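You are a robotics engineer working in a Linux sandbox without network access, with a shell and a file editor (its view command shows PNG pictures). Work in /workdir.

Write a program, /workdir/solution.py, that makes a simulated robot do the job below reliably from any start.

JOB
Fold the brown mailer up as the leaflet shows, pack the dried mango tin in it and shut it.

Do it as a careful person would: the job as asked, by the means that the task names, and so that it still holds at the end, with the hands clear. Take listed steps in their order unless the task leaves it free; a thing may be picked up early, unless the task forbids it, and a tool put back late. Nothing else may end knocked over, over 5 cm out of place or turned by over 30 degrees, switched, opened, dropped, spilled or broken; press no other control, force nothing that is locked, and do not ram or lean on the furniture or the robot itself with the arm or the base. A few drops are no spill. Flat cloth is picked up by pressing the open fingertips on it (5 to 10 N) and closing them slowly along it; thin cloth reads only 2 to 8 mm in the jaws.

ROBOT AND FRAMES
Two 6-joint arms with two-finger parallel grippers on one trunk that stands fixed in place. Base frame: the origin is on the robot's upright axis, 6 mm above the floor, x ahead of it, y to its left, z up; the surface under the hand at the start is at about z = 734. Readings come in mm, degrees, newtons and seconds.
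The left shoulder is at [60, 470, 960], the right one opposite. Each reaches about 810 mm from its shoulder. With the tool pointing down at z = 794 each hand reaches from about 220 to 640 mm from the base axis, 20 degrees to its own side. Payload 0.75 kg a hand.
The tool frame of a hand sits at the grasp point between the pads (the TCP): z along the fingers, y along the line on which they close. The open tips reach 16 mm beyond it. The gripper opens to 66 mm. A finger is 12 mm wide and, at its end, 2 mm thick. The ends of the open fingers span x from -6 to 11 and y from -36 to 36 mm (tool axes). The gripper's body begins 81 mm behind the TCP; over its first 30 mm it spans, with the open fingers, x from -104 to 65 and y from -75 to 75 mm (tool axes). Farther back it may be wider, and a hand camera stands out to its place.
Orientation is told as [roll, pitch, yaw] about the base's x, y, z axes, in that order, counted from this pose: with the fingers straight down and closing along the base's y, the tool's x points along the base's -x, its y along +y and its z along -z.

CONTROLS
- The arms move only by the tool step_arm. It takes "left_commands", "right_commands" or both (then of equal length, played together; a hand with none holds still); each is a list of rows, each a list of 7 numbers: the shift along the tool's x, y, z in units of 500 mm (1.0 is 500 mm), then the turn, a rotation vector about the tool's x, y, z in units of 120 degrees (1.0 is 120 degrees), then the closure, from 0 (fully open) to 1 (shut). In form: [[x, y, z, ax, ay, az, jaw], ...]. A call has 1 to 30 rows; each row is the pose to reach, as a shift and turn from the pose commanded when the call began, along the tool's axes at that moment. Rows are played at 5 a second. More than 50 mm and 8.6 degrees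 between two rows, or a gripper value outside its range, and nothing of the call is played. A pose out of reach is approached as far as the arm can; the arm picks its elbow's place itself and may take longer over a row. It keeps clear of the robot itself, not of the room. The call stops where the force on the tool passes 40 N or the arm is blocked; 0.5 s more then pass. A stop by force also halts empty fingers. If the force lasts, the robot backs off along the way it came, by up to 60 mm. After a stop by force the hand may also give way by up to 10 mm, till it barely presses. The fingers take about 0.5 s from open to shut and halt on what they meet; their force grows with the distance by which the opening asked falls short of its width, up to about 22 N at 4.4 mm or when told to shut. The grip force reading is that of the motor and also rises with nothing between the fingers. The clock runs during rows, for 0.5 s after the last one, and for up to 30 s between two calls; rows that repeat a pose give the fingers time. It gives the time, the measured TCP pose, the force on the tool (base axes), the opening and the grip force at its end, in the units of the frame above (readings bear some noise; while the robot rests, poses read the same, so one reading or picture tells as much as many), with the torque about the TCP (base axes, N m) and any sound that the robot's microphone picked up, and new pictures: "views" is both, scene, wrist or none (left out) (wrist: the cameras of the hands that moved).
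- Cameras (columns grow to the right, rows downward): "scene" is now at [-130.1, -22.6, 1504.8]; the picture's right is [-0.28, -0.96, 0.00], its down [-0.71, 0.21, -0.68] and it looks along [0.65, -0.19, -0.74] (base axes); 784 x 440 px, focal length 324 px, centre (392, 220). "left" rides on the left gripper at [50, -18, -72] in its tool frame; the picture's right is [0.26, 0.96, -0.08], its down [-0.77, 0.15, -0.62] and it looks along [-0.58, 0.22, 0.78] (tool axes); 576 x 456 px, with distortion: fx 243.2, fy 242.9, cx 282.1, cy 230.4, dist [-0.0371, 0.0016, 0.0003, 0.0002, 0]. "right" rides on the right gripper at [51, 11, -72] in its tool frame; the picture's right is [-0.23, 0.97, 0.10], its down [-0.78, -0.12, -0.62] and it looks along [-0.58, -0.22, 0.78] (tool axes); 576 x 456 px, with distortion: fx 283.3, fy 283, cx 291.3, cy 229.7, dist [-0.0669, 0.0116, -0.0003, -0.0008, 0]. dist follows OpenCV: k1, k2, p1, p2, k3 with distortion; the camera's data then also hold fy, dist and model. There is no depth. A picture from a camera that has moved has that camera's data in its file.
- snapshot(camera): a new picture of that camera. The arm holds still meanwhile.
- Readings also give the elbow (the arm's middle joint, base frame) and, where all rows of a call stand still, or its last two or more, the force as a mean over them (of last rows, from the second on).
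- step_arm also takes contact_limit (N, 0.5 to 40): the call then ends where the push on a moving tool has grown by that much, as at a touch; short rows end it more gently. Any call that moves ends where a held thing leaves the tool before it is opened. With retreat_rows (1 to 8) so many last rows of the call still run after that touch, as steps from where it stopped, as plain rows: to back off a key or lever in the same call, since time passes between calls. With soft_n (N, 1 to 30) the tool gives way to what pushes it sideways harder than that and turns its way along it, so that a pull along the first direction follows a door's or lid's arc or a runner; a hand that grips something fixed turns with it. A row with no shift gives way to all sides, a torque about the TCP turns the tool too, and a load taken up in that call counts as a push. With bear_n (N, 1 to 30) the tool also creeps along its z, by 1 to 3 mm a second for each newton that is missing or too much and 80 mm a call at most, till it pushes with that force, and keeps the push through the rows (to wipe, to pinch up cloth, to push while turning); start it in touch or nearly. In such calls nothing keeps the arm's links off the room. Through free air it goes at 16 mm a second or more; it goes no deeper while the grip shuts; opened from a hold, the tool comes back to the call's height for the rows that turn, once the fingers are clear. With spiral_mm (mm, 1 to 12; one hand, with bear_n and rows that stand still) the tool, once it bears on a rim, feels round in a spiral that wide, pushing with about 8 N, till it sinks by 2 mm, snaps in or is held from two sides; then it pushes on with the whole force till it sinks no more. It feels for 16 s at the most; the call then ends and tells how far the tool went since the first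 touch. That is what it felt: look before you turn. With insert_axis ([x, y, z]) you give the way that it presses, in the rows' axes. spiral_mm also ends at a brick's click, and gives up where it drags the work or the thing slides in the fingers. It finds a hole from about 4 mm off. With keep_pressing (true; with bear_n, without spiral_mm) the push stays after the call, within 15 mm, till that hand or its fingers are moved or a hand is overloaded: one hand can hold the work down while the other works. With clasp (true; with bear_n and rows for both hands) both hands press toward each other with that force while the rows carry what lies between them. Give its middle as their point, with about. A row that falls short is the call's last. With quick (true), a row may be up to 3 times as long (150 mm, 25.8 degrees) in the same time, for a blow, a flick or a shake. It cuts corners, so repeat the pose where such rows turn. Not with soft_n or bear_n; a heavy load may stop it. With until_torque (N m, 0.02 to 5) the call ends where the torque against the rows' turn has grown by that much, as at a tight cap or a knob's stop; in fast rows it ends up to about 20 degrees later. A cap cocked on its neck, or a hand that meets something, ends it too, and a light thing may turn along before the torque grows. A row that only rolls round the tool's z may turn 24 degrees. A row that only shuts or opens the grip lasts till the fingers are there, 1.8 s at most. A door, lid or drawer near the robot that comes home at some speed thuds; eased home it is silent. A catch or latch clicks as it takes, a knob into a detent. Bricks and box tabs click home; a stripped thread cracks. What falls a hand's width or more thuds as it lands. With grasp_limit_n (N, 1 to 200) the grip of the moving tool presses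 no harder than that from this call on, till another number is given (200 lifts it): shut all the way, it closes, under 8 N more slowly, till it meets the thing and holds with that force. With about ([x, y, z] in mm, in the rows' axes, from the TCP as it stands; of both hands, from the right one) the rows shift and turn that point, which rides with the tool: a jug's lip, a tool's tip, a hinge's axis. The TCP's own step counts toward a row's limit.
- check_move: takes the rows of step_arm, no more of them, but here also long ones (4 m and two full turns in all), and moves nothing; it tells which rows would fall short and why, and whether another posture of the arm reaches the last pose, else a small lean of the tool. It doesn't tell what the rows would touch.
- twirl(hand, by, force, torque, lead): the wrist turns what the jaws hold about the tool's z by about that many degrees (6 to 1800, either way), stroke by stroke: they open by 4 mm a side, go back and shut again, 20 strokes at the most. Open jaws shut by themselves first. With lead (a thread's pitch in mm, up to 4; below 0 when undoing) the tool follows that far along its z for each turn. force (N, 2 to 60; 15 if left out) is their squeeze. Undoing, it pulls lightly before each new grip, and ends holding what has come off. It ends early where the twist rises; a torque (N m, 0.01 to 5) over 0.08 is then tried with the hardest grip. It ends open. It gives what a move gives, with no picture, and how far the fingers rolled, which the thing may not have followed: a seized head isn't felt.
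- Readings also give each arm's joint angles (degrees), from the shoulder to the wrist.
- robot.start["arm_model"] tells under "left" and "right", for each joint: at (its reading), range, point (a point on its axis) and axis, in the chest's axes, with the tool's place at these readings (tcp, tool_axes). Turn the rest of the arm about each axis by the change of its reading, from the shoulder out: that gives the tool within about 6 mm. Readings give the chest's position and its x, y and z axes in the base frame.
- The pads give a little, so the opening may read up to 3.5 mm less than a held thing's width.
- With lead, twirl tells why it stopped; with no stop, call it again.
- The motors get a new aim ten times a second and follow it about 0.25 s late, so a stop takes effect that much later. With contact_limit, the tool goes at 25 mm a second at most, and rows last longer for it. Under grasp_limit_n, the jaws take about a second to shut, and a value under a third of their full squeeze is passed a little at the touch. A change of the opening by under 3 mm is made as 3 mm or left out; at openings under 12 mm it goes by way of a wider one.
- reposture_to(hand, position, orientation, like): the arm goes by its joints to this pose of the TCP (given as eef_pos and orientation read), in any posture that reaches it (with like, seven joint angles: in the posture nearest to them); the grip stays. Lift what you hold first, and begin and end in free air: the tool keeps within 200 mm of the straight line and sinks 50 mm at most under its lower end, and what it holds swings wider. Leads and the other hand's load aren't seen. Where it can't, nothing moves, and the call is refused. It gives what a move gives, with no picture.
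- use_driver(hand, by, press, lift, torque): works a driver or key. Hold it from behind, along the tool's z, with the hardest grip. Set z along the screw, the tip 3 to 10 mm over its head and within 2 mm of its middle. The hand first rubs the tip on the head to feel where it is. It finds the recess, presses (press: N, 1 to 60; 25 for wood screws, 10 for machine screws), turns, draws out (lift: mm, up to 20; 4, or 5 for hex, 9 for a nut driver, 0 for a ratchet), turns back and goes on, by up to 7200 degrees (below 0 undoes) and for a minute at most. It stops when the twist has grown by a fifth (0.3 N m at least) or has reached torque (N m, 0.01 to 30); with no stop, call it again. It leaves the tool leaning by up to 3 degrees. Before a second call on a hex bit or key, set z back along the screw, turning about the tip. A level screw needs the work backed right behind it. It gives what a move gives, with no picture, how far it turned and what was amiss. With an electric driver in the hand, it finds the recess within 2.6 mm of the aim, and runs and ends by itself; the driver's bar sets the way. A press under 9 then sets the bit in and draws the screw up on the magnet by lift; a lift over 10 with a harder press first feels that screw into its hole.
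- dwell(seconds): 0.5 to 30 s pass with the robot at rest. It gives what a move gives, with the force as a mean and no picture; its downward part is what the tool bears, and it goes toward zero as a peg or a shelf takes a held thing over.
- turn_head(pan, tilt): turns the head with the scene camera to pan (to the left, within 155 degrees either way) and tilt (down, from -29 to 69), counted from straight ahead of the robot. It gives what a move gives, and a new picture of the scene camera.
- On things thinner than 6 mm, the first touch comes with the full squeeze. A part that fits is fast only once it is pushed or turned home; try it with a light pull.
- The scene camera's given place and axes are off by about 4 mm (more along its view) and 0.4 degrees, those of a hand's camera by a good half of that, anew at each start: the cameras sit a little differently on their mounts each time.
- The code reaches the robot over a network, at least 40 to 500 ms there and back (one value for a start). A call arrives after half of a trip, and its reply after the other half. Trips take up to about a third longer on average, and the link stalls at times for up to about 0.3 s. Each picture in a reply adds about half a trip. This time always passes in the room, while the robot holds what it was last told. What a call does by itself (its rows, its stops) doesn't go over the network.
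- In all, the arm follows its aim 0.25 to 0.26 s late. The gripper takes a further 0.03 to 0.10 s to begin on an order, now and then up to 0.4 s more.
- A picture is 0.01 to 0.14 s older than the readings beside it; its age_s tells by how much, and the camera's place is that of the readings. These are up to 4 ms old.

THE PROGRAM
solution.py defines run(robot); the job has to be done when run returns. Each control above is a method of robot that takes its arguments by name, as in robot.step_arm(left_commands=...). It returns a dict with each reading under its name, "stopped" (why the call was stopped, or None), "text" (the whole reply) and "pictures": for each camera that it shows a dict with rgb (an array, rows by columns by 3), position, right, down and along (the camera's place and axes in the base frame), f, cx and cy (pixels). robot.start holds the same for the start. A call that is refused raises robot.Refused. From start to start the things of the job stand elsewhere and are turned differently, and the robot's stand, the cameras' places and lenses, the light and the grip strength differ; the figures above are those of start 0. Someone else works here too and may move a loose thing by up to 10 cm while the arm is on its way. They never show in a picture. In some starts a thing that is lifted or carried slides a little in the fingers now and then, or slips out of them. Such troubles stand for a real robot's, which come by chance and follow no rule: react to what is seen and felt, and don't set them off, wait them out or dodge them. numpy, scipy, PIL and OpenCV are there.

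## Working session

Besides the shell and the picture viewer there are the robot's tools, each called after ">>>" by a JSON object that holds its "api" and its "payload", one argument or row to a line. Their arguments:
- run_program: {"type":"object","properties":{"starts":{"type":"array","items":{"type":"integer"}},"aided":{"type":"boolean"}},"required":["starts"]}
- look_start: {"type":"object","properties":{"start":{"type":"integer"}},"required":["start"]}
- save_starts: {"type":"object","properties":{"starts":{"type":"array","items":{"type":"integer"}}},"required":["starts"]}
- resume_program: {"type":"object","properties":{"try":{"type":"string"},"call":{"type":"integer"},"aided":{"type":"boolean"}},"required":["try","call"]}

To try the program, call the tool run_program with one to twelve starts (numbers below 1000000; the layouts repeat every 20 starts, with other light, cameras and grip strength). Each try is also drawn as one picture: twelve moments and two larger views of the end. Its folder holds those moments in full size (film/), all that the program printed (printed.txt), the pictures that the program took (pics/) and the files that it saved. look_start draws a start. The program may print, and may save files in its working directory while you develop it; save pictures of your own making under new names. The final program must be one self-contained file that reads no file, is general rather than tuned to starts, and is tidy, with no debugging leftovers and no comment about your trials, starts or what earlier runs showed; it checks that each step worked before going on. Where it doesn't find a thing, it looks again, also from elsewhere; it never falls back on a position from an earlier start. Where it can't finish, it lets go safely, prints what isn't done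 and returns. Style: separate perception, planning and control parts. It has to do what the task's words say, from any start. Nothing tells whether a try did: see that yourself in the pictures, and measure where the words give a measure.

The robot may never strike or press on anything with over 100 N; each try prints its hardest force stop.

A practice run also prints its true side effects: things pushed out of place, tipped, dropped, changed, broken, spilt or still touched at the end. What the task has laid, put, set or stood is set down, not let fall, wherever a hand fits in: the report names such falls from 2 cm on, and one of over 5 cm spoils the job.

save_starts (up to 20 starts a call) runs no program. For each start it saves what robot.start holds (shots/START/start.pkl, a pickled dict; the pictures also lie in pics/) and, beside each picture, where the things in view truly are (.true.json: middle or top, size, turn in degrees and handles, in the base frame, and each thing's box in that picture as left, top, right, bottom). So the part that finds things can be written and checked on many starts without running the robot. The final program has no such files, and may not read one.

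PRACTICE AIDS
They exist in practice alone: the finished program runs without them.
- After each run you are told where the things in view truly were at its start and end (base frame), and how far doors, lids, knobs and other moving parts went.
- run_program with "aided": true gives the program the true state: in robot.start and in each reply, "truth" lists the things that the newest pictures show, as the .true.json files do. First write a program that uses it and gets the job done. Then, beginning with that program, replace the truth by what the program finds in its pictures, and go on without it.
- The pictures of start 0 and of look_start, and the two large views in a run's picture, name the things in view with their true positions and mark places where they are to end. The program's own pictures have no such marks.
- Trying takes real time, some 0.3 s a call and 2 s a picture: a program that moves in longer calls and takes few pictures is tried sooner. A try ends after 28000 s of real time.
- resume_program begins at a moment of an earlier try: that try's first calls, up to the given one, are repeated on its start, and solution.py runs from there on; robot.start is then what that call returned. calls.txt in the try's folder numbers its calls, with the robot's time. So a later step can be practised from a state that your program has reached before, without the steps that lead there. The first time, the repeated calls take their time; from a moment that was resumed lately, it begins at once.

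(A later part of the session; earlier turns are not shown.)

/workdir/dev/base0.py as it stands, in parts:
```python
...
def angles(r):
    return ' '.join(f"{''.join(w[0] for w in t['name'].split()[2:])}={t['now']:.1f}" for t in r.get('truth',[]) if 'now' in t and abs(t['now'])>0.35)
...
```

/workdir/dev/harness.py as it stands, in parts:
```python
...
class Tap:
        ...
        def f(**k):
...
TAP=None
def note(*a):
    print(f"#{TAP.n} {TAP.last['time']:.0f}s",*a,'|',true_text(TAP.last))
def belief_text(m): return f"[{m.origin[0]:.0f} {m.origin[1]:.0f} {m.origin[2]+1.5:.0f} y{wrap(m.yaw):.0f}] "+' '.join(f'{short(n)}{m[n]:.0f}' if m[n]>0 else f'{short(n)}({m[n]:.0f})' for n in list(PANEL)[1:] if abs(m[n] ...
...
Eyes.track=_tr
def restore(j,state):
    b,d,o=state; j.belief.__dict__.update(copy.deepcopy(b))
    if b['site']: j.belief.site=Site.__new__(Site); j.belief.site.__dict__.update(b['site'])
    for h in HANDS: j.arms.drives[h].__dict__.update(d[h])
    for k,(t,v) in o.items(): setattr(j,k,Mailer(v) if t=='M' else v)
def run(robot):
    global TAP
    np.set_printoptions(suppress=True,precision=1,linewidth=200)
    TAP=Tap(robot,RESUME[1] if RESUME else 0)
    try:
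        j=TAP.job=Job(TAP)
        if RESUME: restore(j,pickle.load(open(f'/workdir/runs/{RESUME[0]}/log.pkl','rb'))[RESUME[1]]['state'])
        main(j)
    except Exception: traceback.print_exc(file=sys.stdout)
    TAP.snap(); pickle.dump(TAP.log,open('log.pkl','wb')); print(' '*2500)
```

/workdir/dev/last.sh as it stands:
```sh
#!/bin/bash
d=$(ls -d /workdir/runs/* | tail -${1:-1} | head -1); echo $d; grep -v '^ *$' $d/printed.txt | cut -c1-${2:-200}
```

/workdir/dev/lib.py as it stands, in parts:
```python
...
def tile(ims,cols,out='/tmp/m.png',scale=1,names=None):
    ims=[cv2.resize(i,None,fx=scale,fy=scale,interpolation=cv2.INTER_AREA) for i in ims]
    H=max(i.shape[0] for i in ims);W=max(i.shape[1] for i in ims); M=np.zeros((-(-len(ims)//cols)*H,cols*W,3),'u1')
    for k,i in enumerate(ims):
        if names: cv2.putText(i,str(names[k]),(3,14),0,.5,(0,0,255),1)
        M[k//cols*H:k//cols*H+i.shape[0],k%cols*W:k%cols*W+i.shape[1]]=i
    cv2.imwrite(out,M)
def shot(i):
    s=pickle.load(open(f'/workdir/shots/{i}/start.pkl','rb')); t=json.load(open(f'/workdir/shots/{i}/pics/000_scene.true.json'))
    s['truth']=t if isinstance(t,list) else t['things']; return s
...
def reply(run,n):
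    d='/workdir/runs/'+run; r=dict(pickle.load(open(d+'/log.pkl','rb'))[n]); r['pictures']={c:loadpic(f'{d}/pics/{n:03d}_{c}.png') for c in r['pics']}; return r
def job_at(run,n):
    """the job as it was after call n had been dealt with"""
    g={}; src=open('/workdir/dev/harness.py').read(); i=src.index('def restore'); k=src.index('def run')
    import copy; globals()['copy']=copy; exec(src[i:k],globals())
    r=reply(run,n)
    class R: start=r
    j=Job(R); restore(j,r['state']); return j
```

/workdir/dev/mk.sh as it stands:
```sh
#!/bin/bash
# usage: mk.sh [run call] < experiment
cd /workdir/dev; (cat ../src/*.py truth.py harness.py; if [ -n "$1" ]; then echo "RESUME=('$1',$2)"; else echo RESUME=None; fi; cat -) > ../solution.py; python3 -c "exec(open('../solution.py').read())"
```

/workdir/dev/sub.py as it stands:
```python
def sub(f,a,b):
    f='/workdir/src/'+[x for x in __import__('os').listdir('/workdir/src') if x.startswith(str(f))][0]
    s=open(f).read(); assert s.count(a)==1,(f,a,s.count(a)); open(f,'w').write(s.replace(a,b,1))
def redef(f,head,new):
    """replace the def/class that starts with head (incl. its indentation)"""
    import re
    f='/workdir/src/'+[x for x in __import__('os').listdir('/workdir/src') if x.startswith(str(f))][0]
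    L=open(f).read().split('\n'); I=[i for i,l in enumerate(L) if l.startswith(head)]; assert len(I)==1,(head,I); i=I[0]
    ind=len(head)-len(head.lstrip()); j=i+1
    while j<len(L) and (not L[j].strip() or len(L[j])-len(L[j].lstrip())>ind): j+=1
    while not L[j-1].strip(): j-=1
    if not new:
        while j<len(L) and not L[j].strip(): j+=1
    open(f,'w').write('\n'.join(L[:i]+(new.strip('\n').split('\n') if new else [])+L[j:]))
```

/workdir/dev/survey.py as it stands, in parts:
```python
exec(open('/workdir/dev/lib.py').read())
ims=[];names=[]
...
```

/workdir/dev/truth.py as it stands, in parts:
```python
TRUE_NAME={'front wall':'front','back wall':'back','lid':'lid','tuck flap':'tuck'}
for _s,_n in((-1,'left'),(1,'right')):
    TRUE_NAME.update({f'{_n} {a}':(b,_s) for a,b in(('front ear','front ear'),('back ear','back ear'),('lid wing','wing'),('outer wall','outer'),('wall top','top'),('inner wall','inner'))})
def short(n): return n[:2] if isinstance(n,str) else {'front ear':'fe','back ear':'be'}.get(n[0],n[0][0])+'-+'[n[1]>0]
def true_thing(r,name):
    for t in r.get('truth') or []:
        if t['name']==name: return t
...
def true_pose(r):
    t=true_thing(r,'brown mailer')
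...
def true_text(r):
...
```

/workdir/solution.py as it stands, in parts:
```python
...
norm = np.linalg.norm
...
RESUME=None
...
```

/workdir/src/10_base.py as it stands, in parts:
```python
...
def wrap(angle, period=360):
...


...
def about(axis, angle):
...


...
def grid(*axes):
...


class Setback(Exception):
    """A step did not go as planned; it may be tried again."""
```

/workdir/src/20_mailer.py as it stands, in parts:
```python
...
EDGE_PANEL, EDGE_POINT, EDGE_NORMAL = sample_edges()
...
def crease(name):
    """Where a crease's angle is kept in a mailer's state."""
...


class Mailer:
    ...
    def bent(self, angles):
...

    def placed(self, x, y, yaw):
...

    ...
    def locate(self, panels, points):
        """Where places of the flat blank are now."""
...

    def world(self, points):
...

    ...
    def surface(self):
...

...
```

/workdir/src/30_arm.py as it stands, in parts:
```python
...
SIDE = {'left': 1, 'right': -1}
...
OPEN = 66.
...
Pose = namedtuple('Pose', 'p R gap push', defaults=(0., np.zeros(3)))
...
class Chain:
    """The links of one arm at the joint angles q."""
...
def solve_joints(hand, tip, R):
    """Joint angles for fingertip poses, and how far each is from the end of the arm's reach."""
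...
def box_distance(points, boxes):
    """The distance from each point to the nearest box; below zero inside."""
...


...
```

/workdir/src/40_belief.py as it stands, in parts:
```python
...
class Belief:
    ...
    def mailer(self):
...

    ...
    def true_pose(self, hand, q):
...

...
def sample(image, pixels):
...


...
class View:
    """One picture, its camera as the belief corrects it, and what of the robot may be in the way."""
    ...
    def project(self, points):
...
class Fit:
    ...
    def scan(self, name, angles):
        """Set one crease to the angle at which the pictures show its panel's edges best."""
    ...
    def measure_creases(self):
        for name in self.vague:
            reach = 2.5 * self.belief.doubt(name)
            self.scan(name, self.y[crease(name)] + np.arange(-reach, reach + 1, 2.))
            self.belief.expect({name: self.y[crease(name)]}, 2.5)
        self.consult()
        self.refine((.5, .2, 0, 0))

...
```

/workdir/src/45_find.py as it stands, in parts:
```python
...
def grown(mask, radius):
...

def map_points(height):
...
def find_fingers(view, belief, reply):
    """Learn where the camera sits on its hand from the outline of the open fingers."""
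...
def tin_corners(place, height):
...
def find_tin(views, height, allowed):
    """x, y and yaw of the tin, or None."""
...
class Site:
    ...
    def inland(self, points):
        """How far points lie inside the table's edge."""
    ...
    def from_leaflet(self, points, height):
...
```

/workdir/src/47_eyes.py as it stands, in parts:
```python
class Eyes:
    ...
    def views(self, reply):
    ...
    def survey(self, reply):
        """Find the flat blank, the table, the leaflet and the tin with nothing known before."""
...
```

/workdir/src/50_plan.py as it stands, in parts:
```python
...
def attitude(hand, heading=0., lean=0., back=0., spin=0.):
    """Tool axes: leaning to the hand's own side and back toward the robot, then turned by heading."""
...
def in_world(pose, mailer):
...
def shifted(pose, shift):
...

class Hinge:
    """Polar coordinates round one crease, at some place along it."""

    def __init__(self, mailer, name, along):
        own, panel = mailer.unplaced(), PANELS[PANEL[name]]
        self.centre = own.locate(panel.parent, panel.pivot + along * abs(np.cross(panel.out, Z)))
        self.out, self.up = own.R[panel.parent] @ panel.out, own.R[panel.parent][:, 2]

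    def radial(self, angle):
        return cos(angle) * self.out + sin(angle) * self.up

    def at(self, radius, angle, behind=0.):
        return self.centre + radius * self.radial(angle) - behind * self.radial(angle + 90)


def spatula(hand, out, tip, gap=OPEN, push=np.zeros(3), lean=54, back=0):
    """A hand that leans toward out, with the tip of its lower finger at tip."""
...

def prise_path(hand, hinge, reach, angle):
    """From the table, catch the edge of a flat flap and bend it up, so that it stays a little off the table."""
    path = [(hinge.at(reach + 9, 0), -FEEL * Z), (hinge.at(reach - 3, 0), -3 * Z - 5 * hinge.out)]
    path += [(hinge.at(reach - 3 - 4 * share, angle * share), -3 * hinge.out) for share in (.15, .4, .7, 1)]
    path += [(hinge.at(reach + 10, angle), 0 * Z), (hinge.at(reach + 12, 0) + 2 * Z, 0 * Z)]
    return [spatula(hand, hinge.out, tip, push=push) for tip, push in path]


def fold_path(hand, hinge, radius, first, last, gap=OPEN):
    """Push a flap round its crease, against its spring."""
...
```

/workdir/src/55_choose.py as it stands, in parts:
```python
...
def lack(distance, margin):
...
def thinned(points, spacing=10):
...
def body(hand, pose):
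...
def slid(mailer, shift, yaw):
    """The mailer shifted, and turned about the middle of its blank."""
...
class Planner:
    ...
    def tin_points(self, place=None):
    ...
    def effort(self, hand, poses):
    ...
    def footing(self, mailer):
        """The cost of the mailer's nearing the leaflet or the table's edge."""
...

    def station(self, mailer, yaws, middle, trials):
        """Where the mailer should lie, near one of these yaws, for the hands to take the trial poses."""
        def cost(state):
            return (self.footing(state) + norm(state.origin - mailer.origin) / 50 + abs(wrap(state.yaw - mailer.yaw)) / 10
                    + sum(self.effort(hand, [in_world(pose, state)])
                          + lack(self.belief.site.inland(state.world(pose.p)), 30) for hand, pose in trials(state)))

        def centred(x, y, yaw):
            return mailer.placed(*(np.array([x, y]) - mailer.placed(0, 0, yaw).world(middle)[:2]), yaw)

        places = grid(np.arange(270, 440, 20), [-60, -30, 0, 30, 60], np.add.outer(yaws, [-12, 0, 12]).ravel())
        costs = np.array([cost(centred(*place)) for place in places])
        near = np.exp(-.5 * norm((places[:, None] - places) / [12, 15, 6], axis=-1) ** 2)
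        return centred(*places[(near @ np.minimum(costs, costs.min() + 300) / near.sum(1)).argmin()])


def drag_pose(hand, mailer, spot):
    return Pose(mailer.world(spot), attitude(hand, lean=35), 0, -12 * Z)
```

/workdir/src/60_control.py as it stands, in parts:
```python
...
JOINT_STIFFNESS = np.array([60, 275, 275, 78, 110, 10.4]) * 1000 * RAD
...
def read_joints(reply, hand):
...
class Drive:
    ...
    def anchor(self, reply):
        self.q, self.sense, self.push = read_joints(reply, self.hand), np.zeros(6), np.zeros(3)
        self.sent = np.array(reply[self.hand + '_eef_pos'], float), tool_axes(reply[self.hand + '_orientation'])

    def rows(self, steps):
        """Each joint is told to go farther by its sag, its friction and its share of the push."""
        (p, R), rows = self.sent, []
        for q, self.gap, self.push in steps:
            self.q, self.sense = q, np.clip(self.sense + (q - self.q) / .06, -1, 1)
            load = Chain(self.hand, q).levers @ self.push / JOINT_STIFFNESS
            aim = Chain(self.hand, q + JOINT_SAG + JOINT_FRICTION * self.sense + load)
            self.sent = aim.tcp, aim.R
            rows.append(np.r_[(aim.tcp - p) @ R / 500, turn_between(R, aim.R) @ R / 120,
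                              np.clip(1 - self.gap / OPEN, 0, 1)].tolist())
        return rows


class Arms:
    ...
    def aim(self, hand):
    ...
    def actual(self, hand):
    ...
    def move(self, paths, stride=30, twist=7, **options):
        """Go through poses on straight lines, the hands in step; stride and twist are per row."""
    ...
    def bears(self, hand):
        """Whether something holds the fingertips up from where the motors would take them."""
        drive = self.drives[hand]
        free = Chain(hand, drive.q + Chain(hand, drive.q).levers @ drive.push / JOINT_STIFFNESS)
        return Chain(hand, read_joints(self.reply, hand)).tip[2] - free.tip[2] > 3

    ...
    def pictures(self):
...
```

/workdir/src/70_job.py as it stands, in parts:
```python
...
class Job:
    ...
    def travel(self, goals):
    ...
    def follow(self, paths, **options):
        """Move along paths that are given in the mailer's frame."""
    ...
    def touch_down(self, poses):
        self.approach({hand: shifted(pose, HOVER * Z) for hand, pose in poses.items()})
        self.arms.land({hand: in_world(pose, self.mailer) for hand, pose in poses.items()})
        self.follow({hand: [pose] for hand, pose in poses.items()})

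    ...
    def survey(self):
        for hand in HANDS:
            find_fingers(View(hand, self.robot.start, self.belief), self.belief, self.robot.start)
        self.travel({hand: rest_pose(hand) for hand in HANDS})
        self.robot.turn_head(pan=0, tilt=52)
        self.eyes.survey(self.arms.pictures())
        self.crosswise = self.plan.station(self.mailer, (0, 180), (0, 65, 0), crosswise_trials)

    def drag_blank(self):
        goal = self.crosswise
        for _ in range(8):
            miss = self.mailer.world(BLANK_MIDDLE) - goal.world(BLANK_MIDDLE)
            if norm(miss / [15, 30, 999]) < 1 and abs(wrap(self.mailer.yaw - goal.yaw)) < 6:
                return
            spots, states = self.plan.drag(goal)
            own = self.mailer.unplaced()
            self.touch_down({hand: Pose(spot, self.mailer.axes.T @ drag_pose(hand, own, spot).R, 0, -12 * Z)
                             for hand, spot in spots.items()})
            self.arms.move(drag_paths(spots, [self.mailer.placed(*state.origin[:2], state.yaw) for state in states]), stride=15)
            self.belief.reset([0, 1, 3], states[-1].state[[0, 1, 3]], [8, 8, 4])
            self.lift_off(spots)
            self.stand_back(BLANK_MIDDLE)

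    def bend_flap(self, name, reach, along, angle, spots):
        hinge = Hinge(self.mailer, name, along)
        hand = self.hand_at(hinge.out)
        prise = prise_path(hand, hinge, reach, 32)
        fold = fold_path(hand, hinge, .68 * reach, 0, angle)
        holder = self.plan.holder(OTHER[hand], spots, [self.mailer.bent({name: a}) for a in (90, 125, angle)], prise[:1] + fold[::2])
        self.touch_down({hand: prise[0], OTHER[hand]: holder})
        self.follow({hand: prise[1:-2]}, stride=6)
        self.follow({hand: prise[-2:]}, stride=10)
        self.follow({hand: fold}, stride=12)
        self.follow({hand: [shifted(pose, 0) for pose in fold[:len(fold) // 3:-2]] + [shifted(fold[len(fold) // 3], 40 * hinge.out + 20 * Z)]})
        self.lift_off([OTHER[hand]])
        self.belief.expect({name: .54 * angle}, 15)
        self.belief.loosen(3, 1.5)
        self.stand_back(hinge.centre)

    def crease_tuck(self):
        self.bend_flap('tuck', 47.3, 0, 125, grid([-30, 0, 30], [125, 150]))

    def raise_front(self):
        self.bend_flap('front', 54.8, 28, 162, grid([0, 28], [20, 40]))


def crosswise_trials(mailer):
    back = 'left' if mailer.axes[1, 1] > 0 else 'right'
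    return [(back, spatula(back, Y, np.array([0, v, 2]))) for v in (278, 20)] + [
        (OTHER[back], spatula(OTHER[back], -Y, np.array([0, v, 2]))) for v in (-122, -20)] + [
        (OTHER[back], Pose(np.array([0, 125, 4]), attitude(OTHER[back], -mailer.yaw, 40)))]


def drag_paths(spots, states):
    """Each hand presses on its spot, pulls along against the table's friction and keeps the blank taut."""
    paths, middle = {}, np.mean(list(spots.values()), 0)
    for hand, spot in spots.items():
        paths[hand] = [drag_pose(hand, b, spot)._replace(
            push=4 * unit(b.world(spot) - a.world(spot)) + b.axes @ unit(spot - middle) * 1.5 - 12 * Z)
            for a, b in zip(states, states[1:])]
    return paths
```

```bash
cd /workdir; python3 - <<'E'
exec(open('/workdir/dev/sub.py').read())
redef(55,'    def station','''
    def station(self, mailer, yaws, middle, trials):
        """Where the mailer should lie, near one of these yaws, for the hands to take the trial poses."""
        def cost(x, y, yaw):
            state = centred(x, y, yaw)
            return (self.footing(state) + abs(wrap(yaw - mailer.yaw)) / 3
                    + norm([(x - 370) / 25, y / 15, wrap(yaw, 90) / 4]) ** 2
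                    + sum(self.effort(hand, [shifted(in_world(pose, state), dx * X) for dx in (-12, 12)])
                          + lack(self.belief.site.inland(state.world(pose.p)), 30) for hand, pose in trials(state)))

        def centred(x, y, yaw):
            return mailer.placed(*(np.array([x, y]) - mailer.placed(0, 0, yaw).world(middle)[:2]), yaw)

        places = grid(np.arange(270, 460, 20), np.arange(-75, 76, 25), np.add.outer(yaws, [-16, -8, 0, 8, 16]).ravel())
        return centred(*min(places, key=lambda place: cost(*place)))

    def tin_grips(self, places):
        """The ways of holding the tin at each of these places in turn, cheapest first: cost, hand, poses."""
        options = []
        for hand, flip, lean in product(HANDS, (0, 180), (-20, 0, 10, 20, 30)):
            poses = [tin_grip(hand, place + flip * Z, self.belief.x[2], lean) for place in places]
            rolls = [solve_joints(hand, pose.p, pose.R)[0][5] for pose in poses]
            cost = self.effort(hand, poses + [shifted(pose, 70 * Z) for pose in poses])
            options.append((cost + abs(lean) / 5 + np.abs(rolls).max() / 30 + lack(-np.ptp(rolls), -150), hand, flip, lean))
        return min(options)

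    def parking(self, states, trials, box):
        """A place for the tin, out of the way of this work and fit to take it into the box; None if it is there."""
        site, tin, height = self.belief.site, self.belief.tin, self.belief.x[2]
        busy = [slid(a, (b.world(BLANK_MIDDLE) - a.world(BLANK_MIDDLE)) * t, wrap(b.yaw - a.yaw) * r).surface()
                for a, b in zip(states, states[1:]) for t, r in grid(np.linspace(0, 1, 4), np.linspace(0, 1, 7))]
        busy = thinned(np.vstack(busy + [body(hand, pose) for hand, pose in trials]), 25)
        busy = busy[busy[:, 2] < height + 70]

        def cost(place):
            corners = tin_corners(place, height)
            near = box_distance((busy - np.r_[place[:2], height]) @ about(Z, place[2]), TIN_BOX).min()
            return (lack(near, 40) / 4 + lack(site.inland(corners).min(), 45) / 4
                    + lack(site.from_leaflet(corners, height).min(), 30))

        def handling(place):
            return min(self.tin_grips([place, box + flip * Z])[0] for flip in (0, 180))

        if cost(tin) - lack(site.inland(tin_corners(tin, height)).min(), 45) / 4 + handling(tin) < 60:
            return None
        places = grid(np.arange(230, 620, 25), np.arange(-500, 501, 25), tin[2] + np.arange(-90, 90, 22.5))
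        places = places[(site.inland(places) > 40) & (norm((places - box)[:, :2], axis=1) > 220)]
        costs = np.array([cost(place) + norm((place - tin) / [25, 25, 15]) for place in places])
        return places[min(np.argsort(costs)[:40], key=lambda k: costs[k] + handling(places[k])
                          + self.tin_grips([tin, places[k]])[0])]
''')
sub(50,'''class Hinge:''','''def tin_grip(hand, place, height, lean):
    """Across the tin's width, leaning along its length."""
    R = attitude(hand, place[2] - 90, lean, spin=90)
    return Pose(np.r_[place[:2], height + 21] + 11 * R[:, 2], R, OPEN)


class Hinge:''')
sub(70,'''crosswise_trials)

    def drag''','''crosswise_trials)
        walled = self.mailer.bent({'front': 88, 'back': 88, 'lid': -25, 'tuck': 60})
        self.lengthwise = self.plan.station(walled, (-90,), (0, 0, 0), lengthwise_trials)

    def locate_tin(self, reply):
        self.belief.tin = None
        self.belief.tin = find_tin(self.eyes.views(reply), self.belief.x[2], self.belief.site.free)
        if self.belief.tin is None:
            raise Setback('the tin is not to be seen')

    def pick_tin(self, hand, flip, lean):
        place = self.belief.tin
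        self.travel({hand: shifted(tin_grip(hand, place + flip * Z, self.belief.x[2], lean), 50 * Z)})
        for _ in range(3):
            self.locate_tin(self.arms.pictures())
            miss = self.belief.tin - place
            miss[2] = wrap(miss[2], 180)
            if norm(miss) > 30:
                raise Setback('the tin has been moved')
            self.belief.tin = place = place + miss
            grip = tin_grip(hand, place + flip * Z, self.belief.x[2], lean)
            self.arms.move({hand: [shifted(grip, 40 * Z)]})
            if norm(miss) < 4:
                break
        self.arms.move({hand: [grip]}, stride=8)
        if self.arms.actual(hand).p[2] > grip.p[2] + 8:
            raise Setback('a finger came down on the tin')
        self.arms.move({hand: [grip._replace(gap=0)]}, pause=2)
        if not 50 < self.arms.actual(hand).gap < 60:
            raise Setback('the tin is not in the fingers')

    def park_tin(self):
        trials = [(hand, in_world(pose, state)) for state, poses in ((self.crosswise, crosswise_trials), (self.lengthwise, lengthwise_trials))
                  for hand, pose in poses(state)]
        place = self.plan.parking([self.mailer, self.crosswise, self.lengthwise], trials, self.lengthwise.state[[0, 1, 3]])
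        if place is None:
            return
        _, hand, flip, lean = self.plan.tin_grips([self.belief.tin, place])
        self.pick_tin(hand, flip, lean)
        down = tin_grip(hand, place + flip * Z, self.belief.x[2], lean)._replace(gap=0)
        self.arms.move({hand: [shifted(self.arms.aim(hand), 16 * Z)]})
        self.arms.move({hand: [shifted(down, 16 * Z)]}, stride=20)
        self.arms.move({hand: [down._replace(push=-6 * Z)]}, stride=6)
        self.arms.move({hand: [down._replace(gap=OPEN)]}, pause=2)
        self.belief.tin = place
        self.arms.move({hand: [shifted(self.arms.aim(hand), 50 * Z)]}, stride=12)
''' .rstrip('\n')+'\n\n    def drag')
sub(70,'''def drag_paths''','''def lengthwise_trials(mailer):
    return [(hand, spatula(hand, -SIDE[hand] * X, np.array([-SIDE[hand] * u, v, z]), gap, lean=lean, back=back))
            for hand in HANDS for u, v, z, gap, lean, back in (
                (214, 0, 2, OPEN, 54, 0), (125, -70, 15, 0, 45, 0), (55, 40, 15, 0, 50, 0), (90, -15, 20, 0, 0, 15))]


def drag_paths''')
E
cat > dev/t12.py <<'E'
exec(open('/workdir/dev/lib.py').read())
ims=[];names=[]
for a in sys.argv[1:]:
    s=reply(a.split(':')[0],int(a.split(':')[1])) if ':' in a else shot(int(a))
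    class R: start=s
    j=Job(R); b=j.belief
    for h in HANDS: find_fingers(View(h,s,b),b,s)
    j.eyes.survey(s); t0=time.time()
    c=j.plan.station(j.mailer,(0,180),(0,65,0),crosswise_trials)
    l=j.plan.station(j.mailer.bent({'front':88,'back':88,'lid':-25,'tuck':60}),(-90,),(0,0,0),lengthwise_trials)
    tr=[(h,in_world(p,st)) for st,f in((c,crosswise_trials),(l,lengthwise_trials)) for h,p in f(st)]
    pl=j.plan.parking([j.mailer,c,l],tr,l.state[[0,1,3]])
    print(a,(j.mailer.state[:4]-true_pose(s)).round(),c.state[[0,1,3]].round(),l.state[[0,1,3]].round(),round(j.plan.footing(c)),round(j.plan.footing(l)),round(sum(j.plan.effort(h,[p]) for h,p in tr)),pl if pl is None else (pl.round(),round(j.plan.tin_grips([b.tin,pl])[0])),round(time.time()-t0))
    V=View('scene',s,b)
    im=np.clip(sample(V.rgb,V.project(map_points(b.x[2])))[...,::-1]*240/V.white,0,255).astype('u1').copy()
    for m,col in((b.site.depth>0,(255,0,0)),(b.site.from_leaflet(map_points(0),0)<0,(0,0,255))): im[m&grown(~m,1)]=col
    def dots(P,col):
        for p in P: im[int((p[0]-MAP_X[0])/5),int((p[1]-MAP_Y[0])/5)]=col
    dots(c.locate(EDGE_PANEL,EDGE_POINT),(0,120,0))
    if pl is not None: dots(j.plan.tin_points(pl),(255,0,255))
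    ims.append(im[:160,30:280][::-1,::-1].copy()); names.append(a)
tile(ims,5,names=names,scale=1.2)
E
python3 dev/t12.py 0 1 2 3 4 5 6 7 8 9 10 11 12 13 14 15 16 17 18 19
```

```text
0 [-2. -1.  0.  0.] [370. -65.   0.] [370.   0. -90.] 2 0 0 (array([ 505., -300.,   23.]), 0) 6
1 [5. 6. 2. 0.] [361.  89. 188.] [370.   0. -90.] 10 0 0 (array([ 555., -250.,   15.]), 1) 5
2 [-5. -3.  1.  0.] [390.  65. 180.] [370.   0. -90.] 1 0 0 (array([ 530., -275.,   36.]), 1) 7
3 [ 4. -3. -1. -0.] [390. -65.   0.] [370.   0. -90.] 2 0 0 (array([ 580., -275., -129.]), 2) 6
4 [ 2.  4. -1.  0.] [410. -65.   0.] [410.   0. -90.] 4 0 0 (array([ 255., -350.,   32.]), 0) 6
5 [14.  3.  2.  1.] [430. -65.   0.] [370.   0. -90.] 3 0 0 (array([ 580., -250.,   21.]), 3) 6
6 [ 0. -2. -2.  1.] [370.  65. 180.] [370.   0. -90.] 0 0 0 (array([ 505., -300.,  -37.]), 3) 6
7 [ 1. -4. -3.  1.] [448.  12. 164.] [ 410.  -75. -106.] 149 0 52 (array([ 380., -475.,   26.]), 1) 5
8 [ 0.  5. -4.  0.] [321. -39.  -8.] [ 370.   75. -106.] 19 0 10 (array([ 380., -300., -108.]), 2) 5
9 [-7.  3. -4.  1.] [410.  65. 180.] [370.   0. -90.] 3 0 0 (array([ 555., -275.,   -2.]), 3) 5
10 [-1.  2.  0.  0.] [390.  65. 180.] [370.   0. -90.] 1 0 0 (array([ 555., -250.,   20.]), 0) 5
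11 [-2.  1.  0.  1.] [321. -89.  -8.] [370.   0. -90.] 1 0 0 (array([ 505., -300.,   10.]), 3) 5
12 [-0.  2.  4. -1.] [390.  65. 180.] [370.   0. -90.] 1 0 0 (array([ 605., -225.,   17.]), 5) 6
13 [ 0.  2.  1. -0.] [410. -65.   0.] [370.   0. -90.] 5 0 0 (array([ 555., -275.,   22.]), 0) 6
14 [-3. -0. -1. -0.] [370. -65.   0.] [370.   0. -90.] 0 0 0 (array([ 580., -250.,   37.]), 5) 6
15 [-5. -1. -1. -1.] [370. -65.   0.] [370.   0. -90.] 0 0 0 (array([ 530., -300., -130.]), 2) 6
16 [1. 3. 1. 0.] [370. -65.   0.] [370.   0. -90.] 0 0 0 (array([ 580., -275.,  -16.]), 36) 5
17 [ 5.  6.  2. -0.] [330.  65. 180.] [370.   0. -90.] 2 0 0 (array([ 580., -250.,   21.]), 3) 5
18 [ 4. -2. -0. -0.] [370. -65.   0.] [370.   0. -90.] 0 0 0 (array([ 505., -300.,  -11.]), 2) 5
19 [ 2. -2. -1.  0.] [450. -65.   0.] [450. -25. -98.] 8 0 0 (array([ 555., -350.,   39.]), 1) 5
```

View /tmp/m.png

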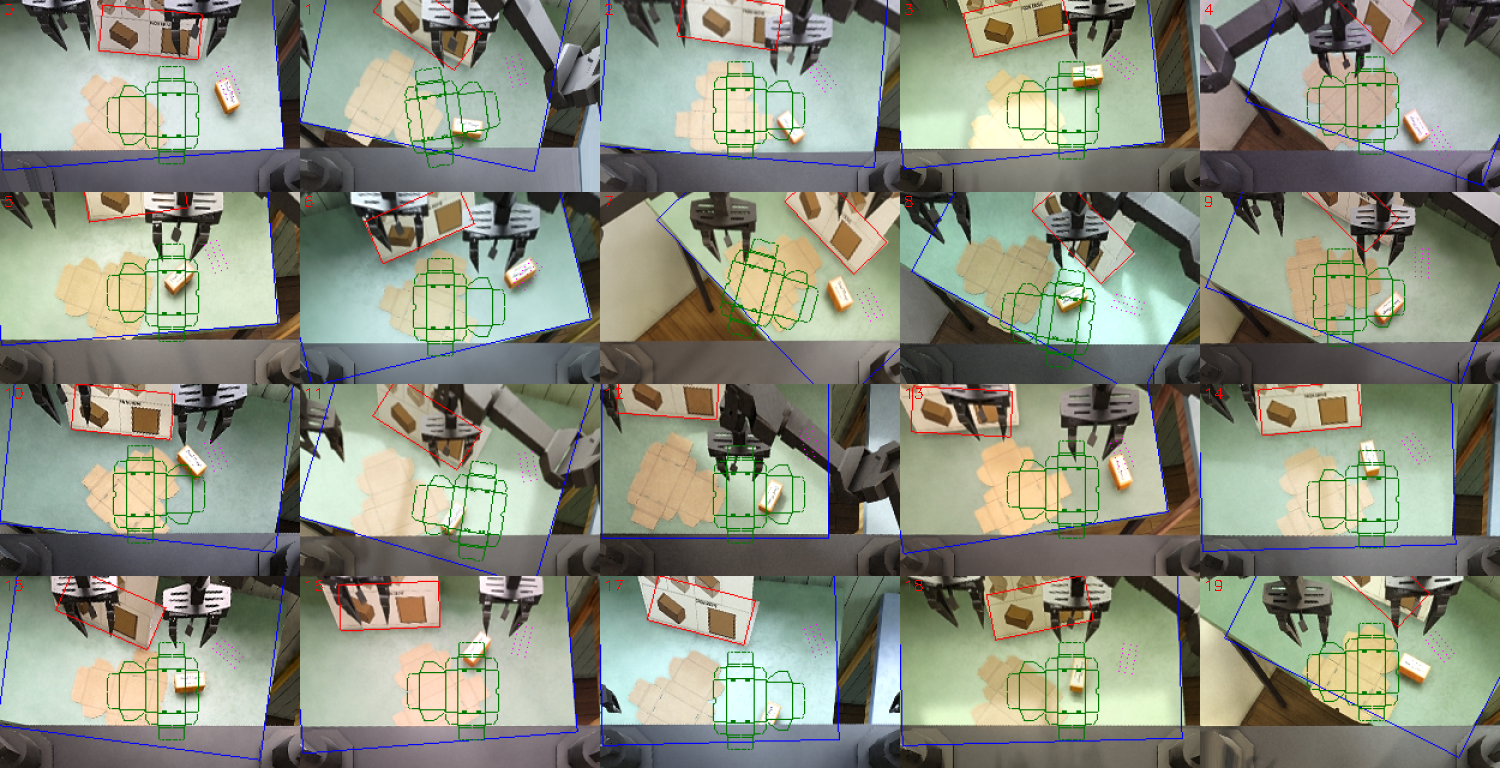

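```bash
cd /workdir; dev/mk.sh <<'E'
def main(j):
    j.survey(); note('survey',belief_text(j.mailer),j.belief.tin,true_thing(TAP.last,'dried mango tin'))
    Tap.verbose=True
    for st in (j.park_tin,j.drag_blank,j.crease_tuck,j.raise_front):
        st(); note('== done',st.__name__)
E
```

```text
(no output)
```

>>> {"api": "run_program", "payload": {
  "starts": [0],
  "aided": true
}}

```text
start 0: the program ran to its end; ended at 108 s after 45 calls; force stops 0; side effects: none; picture: runs/026_start0/film.png
truly, at the start (base frame, mm): brown mailer middle [366.0, 130.0, 735.0], turned 48.0 degrees; dried mango tin middle [428.0, -286.0, 751.0], turned -156.0 degrees; brown mailer inside top [363.0, 133.0, 737.0], turned 48.0 degrees; brown mailer right outer wall middle [444.0, 217.0, 735.0], turned to -0.0 degrees (shut 90.0, open 0.0); brown mailer right wall top middle [464.0, 240.0, 735.0], turned to 0.0 degrees (shut 90.0, open 0.0); brown mailer right back ear middle [380.0, 268.0, 735.0], turned to 0.0 degrees (shut 90.0, open 0.0); brown mailer right inner wall middle [484.0, 261.0, 735.0], turned to 0.0 degrees (shut 90.0, open 0.0); brown mailer right front ear middle [501.0, 159.0, 735.0], turned to -0.0 degrees (shut 90.0, open 0.0); brown mailer back wall middle [304.0, 185.0, 735.0], turned to -0.0 degrees (shut 90.0, open 0.0); brown mailer front wall middle [427.0, 75.0, 735.0], turned to 0.0 degrees (shut 90.0, open 0.0); brown mailer right lid wing middle [308.0, 314.0, 735.0], turned to 0.0 degrees (shut 90.0, open 0.0); brown mailer lid middle [243.0, 240.0, 735.0], turned to -0.0 degrees (shut 90.0, open 0.0); brown mailer left front ear middle [351.0, -8.0, 735.0], turned to -0.0 degrees (shut 90.0, open 0.0); brown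 mailer left outer wall middle [287.0, 42.0, 735.0], turned to -0.0 degrees (shut 90.0, open 0.0); brown mailer left back ear middle [230.0, 101.0, 735.0], turned to 0.0 degrees (shut 90.0, open 0.0); brown mailer left inner wall middle [247.0, -2.0, 735.0], turned to 0.0 degrees (shut 90.0, open 0.0)
truly, at the end (base frame, mm): brown mailer middle [397.0, -47.0, 735.0], turned 11.0 degrees; dried mango tin middle [504.0, -368.0, 751.0], turned -155.0 degrees; brown mailer inside top [396.0, -43.0, 737.0], turned 11.0 degrees; brown mailer lid middle [365.0, 114.0, 735.0], turned to -0.0 degrees (shut 90.0, open 0.0); brown mailer tuck flap middle [350.0, 190.0, 739.0], turned to 10.6 degrees (shut 90.0, open 0.0); brown mailer left lid wing middle [268.0, 96.0, 735.0], turned to 0.1 degrees (shut 90.0, open 0.0); brown mailer back wall middle [381.0, 35.0, 735.0], turned to 0.0 degrees (shut 90.0, open 0.0); brown mailer left back ear middle [271.0, 11.0, 735.0], turned to 0.5 degrees (shut 90.0, open 0.0); brown mailer right lid wing middle [462.0, 135.0, 735.0], turned to 0.1 degrees (shut 90.0, open 0.0); brown mailer left front ear middle [303.0, -149.0, 738.0], turned to 0.0 degrees (shut 90.0, open 0.0); brown mailer front wall middle [413.0, -128.0, 738.0], turned to 5.5 degrees (shut 90.0, open 0.0); brown mailer right back ear middle [491.0, 55.0, 735.0], turned to 0.1 degrees (shut 90.0, open 0.0); brown mailer left outer wall middle [282.0, -70.0, 736.0], turned to 0.8 degrees (shut 90.0, open 0.0); brown mailer left wall top middle [252.0, -76.0, 736.0], turned to -0.0 degrees (shut 90.0, open 0.0); brown mailer left inner wall middle [224.0, -81.0, 736.0], turned to -0.0 degrees (shut 90.0, open 0.0); brown mailer right outer wall middle [512.0, -24.0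, 736.0], turned to 0.8 degrees (shut 90.0, open 0.0)
truly, parts that move: brown mailer right outer wall turns from 90 (shut) to 0 (open) degrees: -0 at the start, -0 to 0.8 on the way, 0.8 at the end; brown mailer right wall top turns from 90 (shut) to 0 (open) degrees: 0 at the start, 0 to 0.1 on the way, 0.1 at the end; brown mailer right back ear turns from 90 (shut) to 0 (open) degrees: 0 at the start, 0 to 0.1 on the way, 0.1 at the end; brown mailer right inner wall turns from 90 (shut) to 0 (open) degrees: 0 at the start, 0 to 0 on the way, -0 at the end; brown mailer right front ear turns from 90 (shut) to 0 (open) degrees: -0 at the start, -0 to 0.1 on the way, 0.1 at the end; brown mailer back wall turns from 90 (shut) to 0 (open) degrees: -0 at the start, -0 to 4.3 on the way, 0 at the end; brown mailer front wall turns from 90 (shut) to 0 (open) degrees: 0 at the start, 0 to 8.4 on the way, 5.5 at the end; brown mailer right lid wing turns from 90 (shut) to 0 (open) degrees: 0 at the start, 0 to 0.1 on the way, 0.1 at the end
```

```bash
cd /workdir; dev/last.sh
```

```text
/workdir/runs/026_start0
#3 6s survey [365 129 738 y48]  [ 431.5 -288.5   24.3] {'name': 'dried mango tin', 'centre': [428.0, -286.0, 751.0], 'size': [120.0, 56.0, 34.0], 'yaw': -156.0, 'tilt': 0, 'foot_top_z': [734.0, 768.0]
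#4 17s r[-265 -328 60]e[1 1 0]w66F2 | [366 130 735 y48 t0] 
#6 20s r[-267 -325 49]e[2 0 -1]w66F3 | [366 130 735 y48 t0] 
#8 23s r[-268 -322 47]e[1 3 -3]w66F-3 | [366 130 735 y48 t0] 
#9 25s r[-267 -322 10]e[2 3 0]w66F2 | [366 130 735 y48 t0] 
#10 28s r[-268 -322 9]e[1 3 -1]w54F6 | [366 130 735 y48 t0] 
#11 29s r[-268 -322 26]e[1 3 0]w54F-6 | [366 130 735 y48 t0] 
#12 31s r[-279 -437 23]e[2 5 -3]w54F1 | [366 130 735 y48 t0] 
#13 32s r[-279 -437 8]e[2 5 -2]w54F14 | [366 130 735 y48 t0] 
#14 34s r[-279 -437 7]e[2 4 -3]w66F2 | [366 130 735 y48 t0] 
#15 36s r[-278 -438 59]e[3 3 -1]w66F-5 | [366 130 735 y48 t0] 
#15 36s == done park_tin | [366 130 735 y48 t0] 
#16 40s l[55 83 30]e[0 0 1]w0F2 r[-57 -82 28]e[-2 2 -1]w0F2 | [366 130 735 y48 t0] 
#17 41s look q0.91 [362 129 737 y48]  | [366 130 735 y48 t0] 
#18 44s l[56 84 4]e[1 1 3]w0F19 r[-55 -83 4]e[0 1 3]w0F15 | [366 131 735 y48 t0] 
#19 45s l[57 84 4]e[2 1 0]w0F2 r[-55 -83 4]e[0 1 0]w0F4 | [366 131 735 y48 t0] 
#20 51s l[-21 -114 3]e[16 -1 -1]w0F18 r[-230 -171 5]e[-1 -1 1]w0F4 | [402 -40 735 y13 t0] 
#21 53s l[56 81 29]e[1 -2 0]w0F-4 r[-52 -84 32]e[2 0 3]w0F-5 | [401 -42 735 y13 t0] 
#22 55s l[-58 267 154]e[3 -2 4]w66F-3 r[-116 -127 155]e[0 1 5]w66F-4 | [401 -42 735 y13 t0] 
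#23 56s look q0.89 [395 -46 737 y13]  | [401 -42 735 y13 t0] 
#23 56s == done drag_blank | [401 -42 735 y13 t0] 
#24 61s l[2 255 54]e[2 -1 1]w66F2 r[-29 122 30]e[1 -3 1]w0F3 | [401 -42 735 y13 t0] 
#25 62s look q0.89 [395 -46 737 y13]  | [401 -42 735 y13 t0] 
#26 64s l[0 259 27]e[0 3 2]w63F26 r[-29 124 3]e[1 -1 2]w0F13 | [402 -38 735 y13 t0] 
#27 66s l[-1 258 29]e[-1 2 1]w65F-3 r[-29 125 4]e[1 0 0]w0F6 | [402 -38 735 y13 t0] 
#28 68s l[11 243 48]e[11 9 -2]w66F-6 | [397 -45 735 y9 t0] li4 tu8
#29 70s l[-1 259 31]e[-1 0 0]w66F4 | [397 -45 735 y9 t0] 
#30 74s l[-3 183 55]e[-3 -1 -1]w66F4 | [390 -61 735 y4 t0] tu11
#31 75s l[3 263 71]e[3 -3 3]w66F-6 | [390 -61 735 y4 t0] tu11
#32 77s r[-32 125 27]e[-2 0 -2]w0F-5 | [389 -60 735 y4 t0] tu11
#33 81s l[-42 383 155]e[1 0 3]w66F-3 r[-133 -8 151]e[2 -1 -1]w66F-3 | [389 -60 735 y4 t0] tu11
#34 82s look q0.66 [384 -63 736 y4] tu29 | [389 -60 735 y4 t0] tu11
#34 82s == done crease_tuck | [389 -60 735 y4 t0] tu11
#35 86s l[2 41 27]e[2 1 -2]w0F4 r[29 -100 52]e[1 1 -1]w66F2 | [389 -60 735 y4 t0] 
#36 87s look q0.84 [383 -63 736 y4] tu27 | [389 -60 735 y4 t0] 
#37 90s l[4 41 3]e[4 1 2]w0F15 r[27 -101 28]e[-1 0 2]w64F21 | [390 -62 735 y4 t0] 
#38 91s l[4 42 5]e[4 2 1]w0F7 r[27 -101 29]e[-1 0 0]w65F2 | [390 -62 735 y4 t0] 
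#39 94s r[35 -90 50]e[7 -12 -3]w66F-6 | [392 -60 739 y5 t4] fr8 ba4
#40 96s r[27 -99 31]e[-1 5 1]w66F3 | [392 -61 735 y5 t0] 
#41 99s r[24 -1 37]e[-4 2 -6]w66F3 | [397 -47 735 y11 t0] fr6
#42 102s r[31 -98 79]e[3 1 0]w66F-5 | [397 -47 735 y11 t0] fr6
#43 103s l[4 42 27]e[4 2 -2]w0F-5 | [397 -47 735 y11 t0] fr6
#44 106s l[-44 184 153]e[1 0 2]w66F-1 r[-71 -215 156]e[2 -1 5]w66F-0 | [397 -47 735 y11 t0] fr6 tu11
#45 107s look q0.50 [389 -51 736 y11] fr110 tu26 | [397 -47 735 y11 t0] fr6 tu11
#45 107s == done raise_front | [397 -47 735 y11 t0] fr6 tu11
```

```bash
cd /workdir; python3 - <<'E'
exec(open('/workdir/dev/sub.py').read())
sub(60,'''            self.q, self.sense = q, np.clip(self.sense + (q - self.q) / .06, -1, 1)
            load = Chain(self.hand, q).levers @ self.push / JOINT_STIFFNESS
''','''            load = Chain(self.hand, q).levers @ self.push / JOINT_STIFFNESS
            self.sense = np.clip(self.sense + (q + load - self.q - self.load) / .06, -1, 1)
            self.q, self.load = q, load
''')
sub(60,'''        self.q, self.sense, self.push = read_joints(reply, self.hand), np.zeros(6), np.zeros(3)
''','''        self.q, self.push = read_joints(reply, self.hand), np.zeros(3)
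        self.sense = self.load = np.zeros(6)
''')
sub(60,'''        free = Chain(hand, drive.q + Chain(hand, drive.q).levers @ drive.push / JOINT_STIFFNESS)
        return Chain(hand, read_joints(self.reply, hand)).tip[2] - free.tip[2] > 3''','''        return Chain(hand, read_joints(self.reply, hand)).tip[2] - Chain(hand, drive.q + drive.load).tip[2] > 3''')
sub(70,"        self.follow({hand: [pose] for hand, pose in poses.items()})","        self.follow({hand: [pose._replace(push=pose.push / 2), pose] for hand, pose in poses.items()})")
redef(50,'def prise_path','''
def prise_path(hand, hinge, reach, angle):
    """From the table, catch the edge of a flat flap and bend it up, so that it stays a little off the table."""
    path = [(hinge.at(reach + 9, 0), -FEEL * Z), (hinge.at(reach - 2, 0), -2 * Z - 5 * hinge.out)]
    path += [(hinge.at(reach - 2 - 3 * share, angle * share), -3 * hinge.radial(angle * share))
             for share in (.15, .4, .7, 1)]
    path += [(hinge.at(reach + 12, angle - 8), 0 * Z), (hinge.at(reach + 12, 0) + 2 * Z, 0 * Z)]
    return [spatula(hand, hinge.out, tip, push=push) for tip, push in path]
''')
sub(40,"self.scan(name, self.y[crease(name)] + np.arange(-reach, reach + 1, 2.))","angles = self.y[crease(name)] + np.arange(-reach, reach + 1, 2.)\n            self.scan(name, angles[(angles > (-70 if name == 'lid' else -3)) & (angles < 112)])")
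sub(70,"reach, 32)","reach, 48)")
sub(70,"{name: .54 * angle}, 15)","{name: .54 * angle}, 40)")
sub(70,"grid([-30, 0, 30], [125, 150])","grid([0], [160])")
sub(70,"grid([0, 28], [20, 40])","grid([28], [18])")
sub(70,"np.array([0, 125, 4])","np.array([0, 160, 4])")
sub(50,"14., 5.","14., 4.")
E
dev/mk.sh 026_start0 23 <<'E'
def main(j):
    Tap.verbose=True
    for st in (j.crease_tuck,j.raise_front):
        st(); note('== done',st.__name__)
E
```

```text
(no output)
```

>>> {"api": "resume_program", "payload": {
  "try": "026_start0",
  "call": 23,
  "aided": true
}}

```text
start 0: the program ran to its end; ended at 62 s after 3 calls; force stops 0; side effects: none; picture: runs/027_start0/film.png
truly, at the start (base frame, mm): brown mailer middle [366.0, 130.0, 735.0], turned 48.0 degrees; dried mango tin middle [428.0, -286.0, 751.0], turned -156.0 degrees; brown mailer inside top [363.0, 133.0, 737.0], turned 48.0 degrees; brown mailer right outer wall middle [444.0, 217.0, 735.0], turned to -0.0 degrees (shut 90.0, open 0.0); brown mailer right wall top middle [464.0, 240.0, 735.0], turned to 0.0 degrees (shut 90.0, open 0.0); brown mailer right back ear middle [380.0, 268.0, 735.0], turned to 0.0 degrees (shut 90.0, open 0.0); brown mailer right inner wall middle [484.0, 261.0, 735.0], turned to 0.0 degrees (shut 90.0, open 0.0); brown mailer right front ear middle [501.0, 159.0, 735.0], turned to -0.0 degrees (shut 90.0, open 0.0); brown mailer back wall middle [304.0, 185.0, 735.0], turned to -0.0 degrees (shut 90.0, open 0.0); brown mailer front wall middle [427.0, 75.0, 735.0], turned to 0.0 degrees (shut 90.0, open 0.0); brown mailer right lid wing middle [308.0, 314.0, 735.0], turned to 0.0 degrees (shut 90.0, open 0.0); brown mailer lid middle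 [243.0, 240.0, 735.0], turned to -0.0 degrees (shut 90.0, open 0.0); brown mailer left front ear middle [351.0, -8.0, 735.0], turned to -0.0 degrees (shut 90.0, open 0.0); brown mailer left outer wall middle [287.0, 42.0, 735.0], turned to -0.0 degrees (shut 90.0, open 0.0); brown mailer left back ear middle [230.0, 101.0, 735.0], turned to 0.0 degrees (shut 90.0, open 0.0); brown mailer left inner wall middle [247.0, -2.0, 735.0], turned to 0.0 degrees (shut 90.0, open 0.0)
truly, at the end (base frame, mm): brown mailer middle [401.0, -42.0, 735.0], turned 13.0 degrees; dried mango tin middle [504.0, -368.0, 751.0], turned -155.0 degrees; brown mailer inside top [400.0, -38.0, 737.0], turned 13.0 degrees; brown mailer left front ear middle [311.0, -147.0, 735.0], turned to 0.0 degrees (shut 90.0, open 0.0); brown mailer tuck flap middle [346.0, 194.0, 735.0], turned to 0.0 degrees (shut 90.0, open 0.0); brown mailer left outer wall middle [287.0, -69.0, 735.0], turned to 0.1 degrees (shut 90.0, open 0.0); brown mailer left wall top middle [258.0, -76.0, 735.0], turned to -0.0 degrees (shut 90.0, open 0.0); brown mailer left inner wall middle [229.0, -82.0, 735.0], turned to -0.0 degrees (shut 90.0, open 0.0); brown mailer front wall middle [420.0, -122.0, 735.0], turned to -0.0 degrees (shut 90.0, open 0.0); brown mailer lid middle [364.0, 118.0, 735.0], turned to 0.0 degrees (shut 90.0, open 0.0); brown mailer left lid wing middle [267.0, 97.0, 735.0], turned to 0.1 degrees (shut 90.0, open 0.0); brown mailer right lid wing middle [459.0, 142.0, 735.0], turned to 0.1 degrees (shut 90.0, open 0.0); brown mailer left back ear middle [273.0, 12.0, 735.0], turned to 0.1 degrees (shut 90.0, open 0.0); brown mailer back wall middle [382.0, 39.0, 735.0], turned to -0.0 degrees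 (shut 90.0, open 0.0); brown mailer right front ear middle [529.0, -96.0, 735.0], turned to 0.0 degrees (shut 90.0, open 0.0); brown mailer right back ear middle [492.0, 63.0, 735.0], turned to 0.1 degrees (shut 90.0, open 0.0)
truly, parts that move: brown mailer right outer wall turns from 90 (shut) to 0 (open) degrees: -0 at the start, -0 to -0 on the way, 0 at the end; brown mailer right wall top turns from 90 (shut) to 0 (open) degrees: 0 at the start, 0 to 0 on the way, -0 at the end; brown mailer right back ear turns from 90 (shut) to 0 (open) degrees: 0 at the start, 0 to 0.1 on the way, 0.1 at the end; brown mailer right inner wall turns from 90 (shut) to 0 (open) degrees: 0 at the start, 0 to 0 on the way, -0 at the end; brown mailer right front ear turns from 90 (shut) to 0 (open) degrees: -0 at the start, -0 to -0 on the way, 0 at the end; brown mailer back wall turns from 90 (shut) to 0 (open) degrees: -0 at the start, -0 to -0 on the way, -0 at the end; brown mailer front wall turns from 90 (shut) to 0 (open) degrees: 0 at the start, 0 to 0 on the way, -0 at the end; brown mailer right lid wing turns from 90 (shut) to 0 (open) degrees: 0 at the start, 0 to 0.1 on the way, 0.1 at the end
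```

```bash
cd /workdir; dev/last.sh
```

```text
/workdir/runs/027_start0
#24 59s l[-54 256 152]e[-54 0 98]w66F-2 r[-152 -91 142]e[-152 -251 113]w0F1 | [401 -42 735 y13 t0] 
#25 60s look q0.91 [395 -46 736 y13]  | [401 -42 735 y13 t0] 
#26 62s l[-36 261 139]e[-36 5 113]w66F4 r[-130 -105 115]e[-130 -265 114]w0F3 | [401 -42 735 y13 t0] 
Traceback (most recent call last):
  File "solution.py", line 1498, in run
    main(j)
    ~~~~^^^
  File "solution.py", line 1505, in main
    st(); note('== done',st.__name__)
    ~~^^
  File "solution.py", line 1411, in crease_tuck
    self.bend_flap('tuck', 47.3, 0, 125, grid([0], [160]))
    ~~~~~~~~~~~~~~^^^^^^^^^^^^^^^^^^^^^^^^^^^^^^^^^^^^^^^^
  File "solution.py", line 1400, in bend_flap
    self.touch_down({hand: prise[0], OTHER[hand]: holder})
    ~~~~~~~~~~~~~~~^^^^^^^^^^^^^^^^^^^^^^^^^^^^^^^^^^^^^^^
  File "solution.py", line 1316, in touch_down
    self.arms.land({hand: in_world(pose, self.mailer) for hand, pose in poses.items()})
    ~~~~~~~~~~~~~~^^^^^^^^^^^^^^^^^^^^^^^^^^^^^^^^^^^^^^^^^^^^^^^^^^^^^^^^^^^^^^^^^^^^^
  File "solution.py", line 1248, in land
    raise Setback(f'the {hand} hand came down on something')
<run_path>.Setback: the left hand came down on something
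```

```bash
cd /workdir; python3 - <<'E'
s=open('dev/harness.py').read()
s=s.replace('''def restore(j,state):
    b,d,o=state;''','''def restore(j,log,n):
    b,_,o=log[n]['state']; d=log[n-1]['state'][1];''').replace("    for h in HANDS: j.arms.drives[h].__dict__.update(d[h])","    for h in HANDS:\n        j.arms.drives[h].__dict__.update(d[h])\n        if log[n]['stopped']: j.arms.drives[h].anchor(log[n])").replace("'rb'))[RESUME[1]]['state'])","'rb')),RESUME[1])").replace("traceback.print_exc(file=sys.stdout)","print(''.join(l+'\\n' for l in traceback.format_exc().split('\\n')[4:] if '^^' not in l))")
open('dev/harness.py','w').write(s)
s=open('dev/lib.py').read().replace("restore(j,r['state'])","restore(j,pickle.load(open('/workdir/runs/'+run+'/log.pkl','rb')),n)"); open('dev/lib.py','w').write(s)
E
dev/mk.sh 026_start0 23 <<'E'
def main(j):
    Tap.verbose=True
    for st in (j.crease_tuck,j.raise_front):
        st(); note('== done',st.__name__)
E
```

```text
(no output)
```

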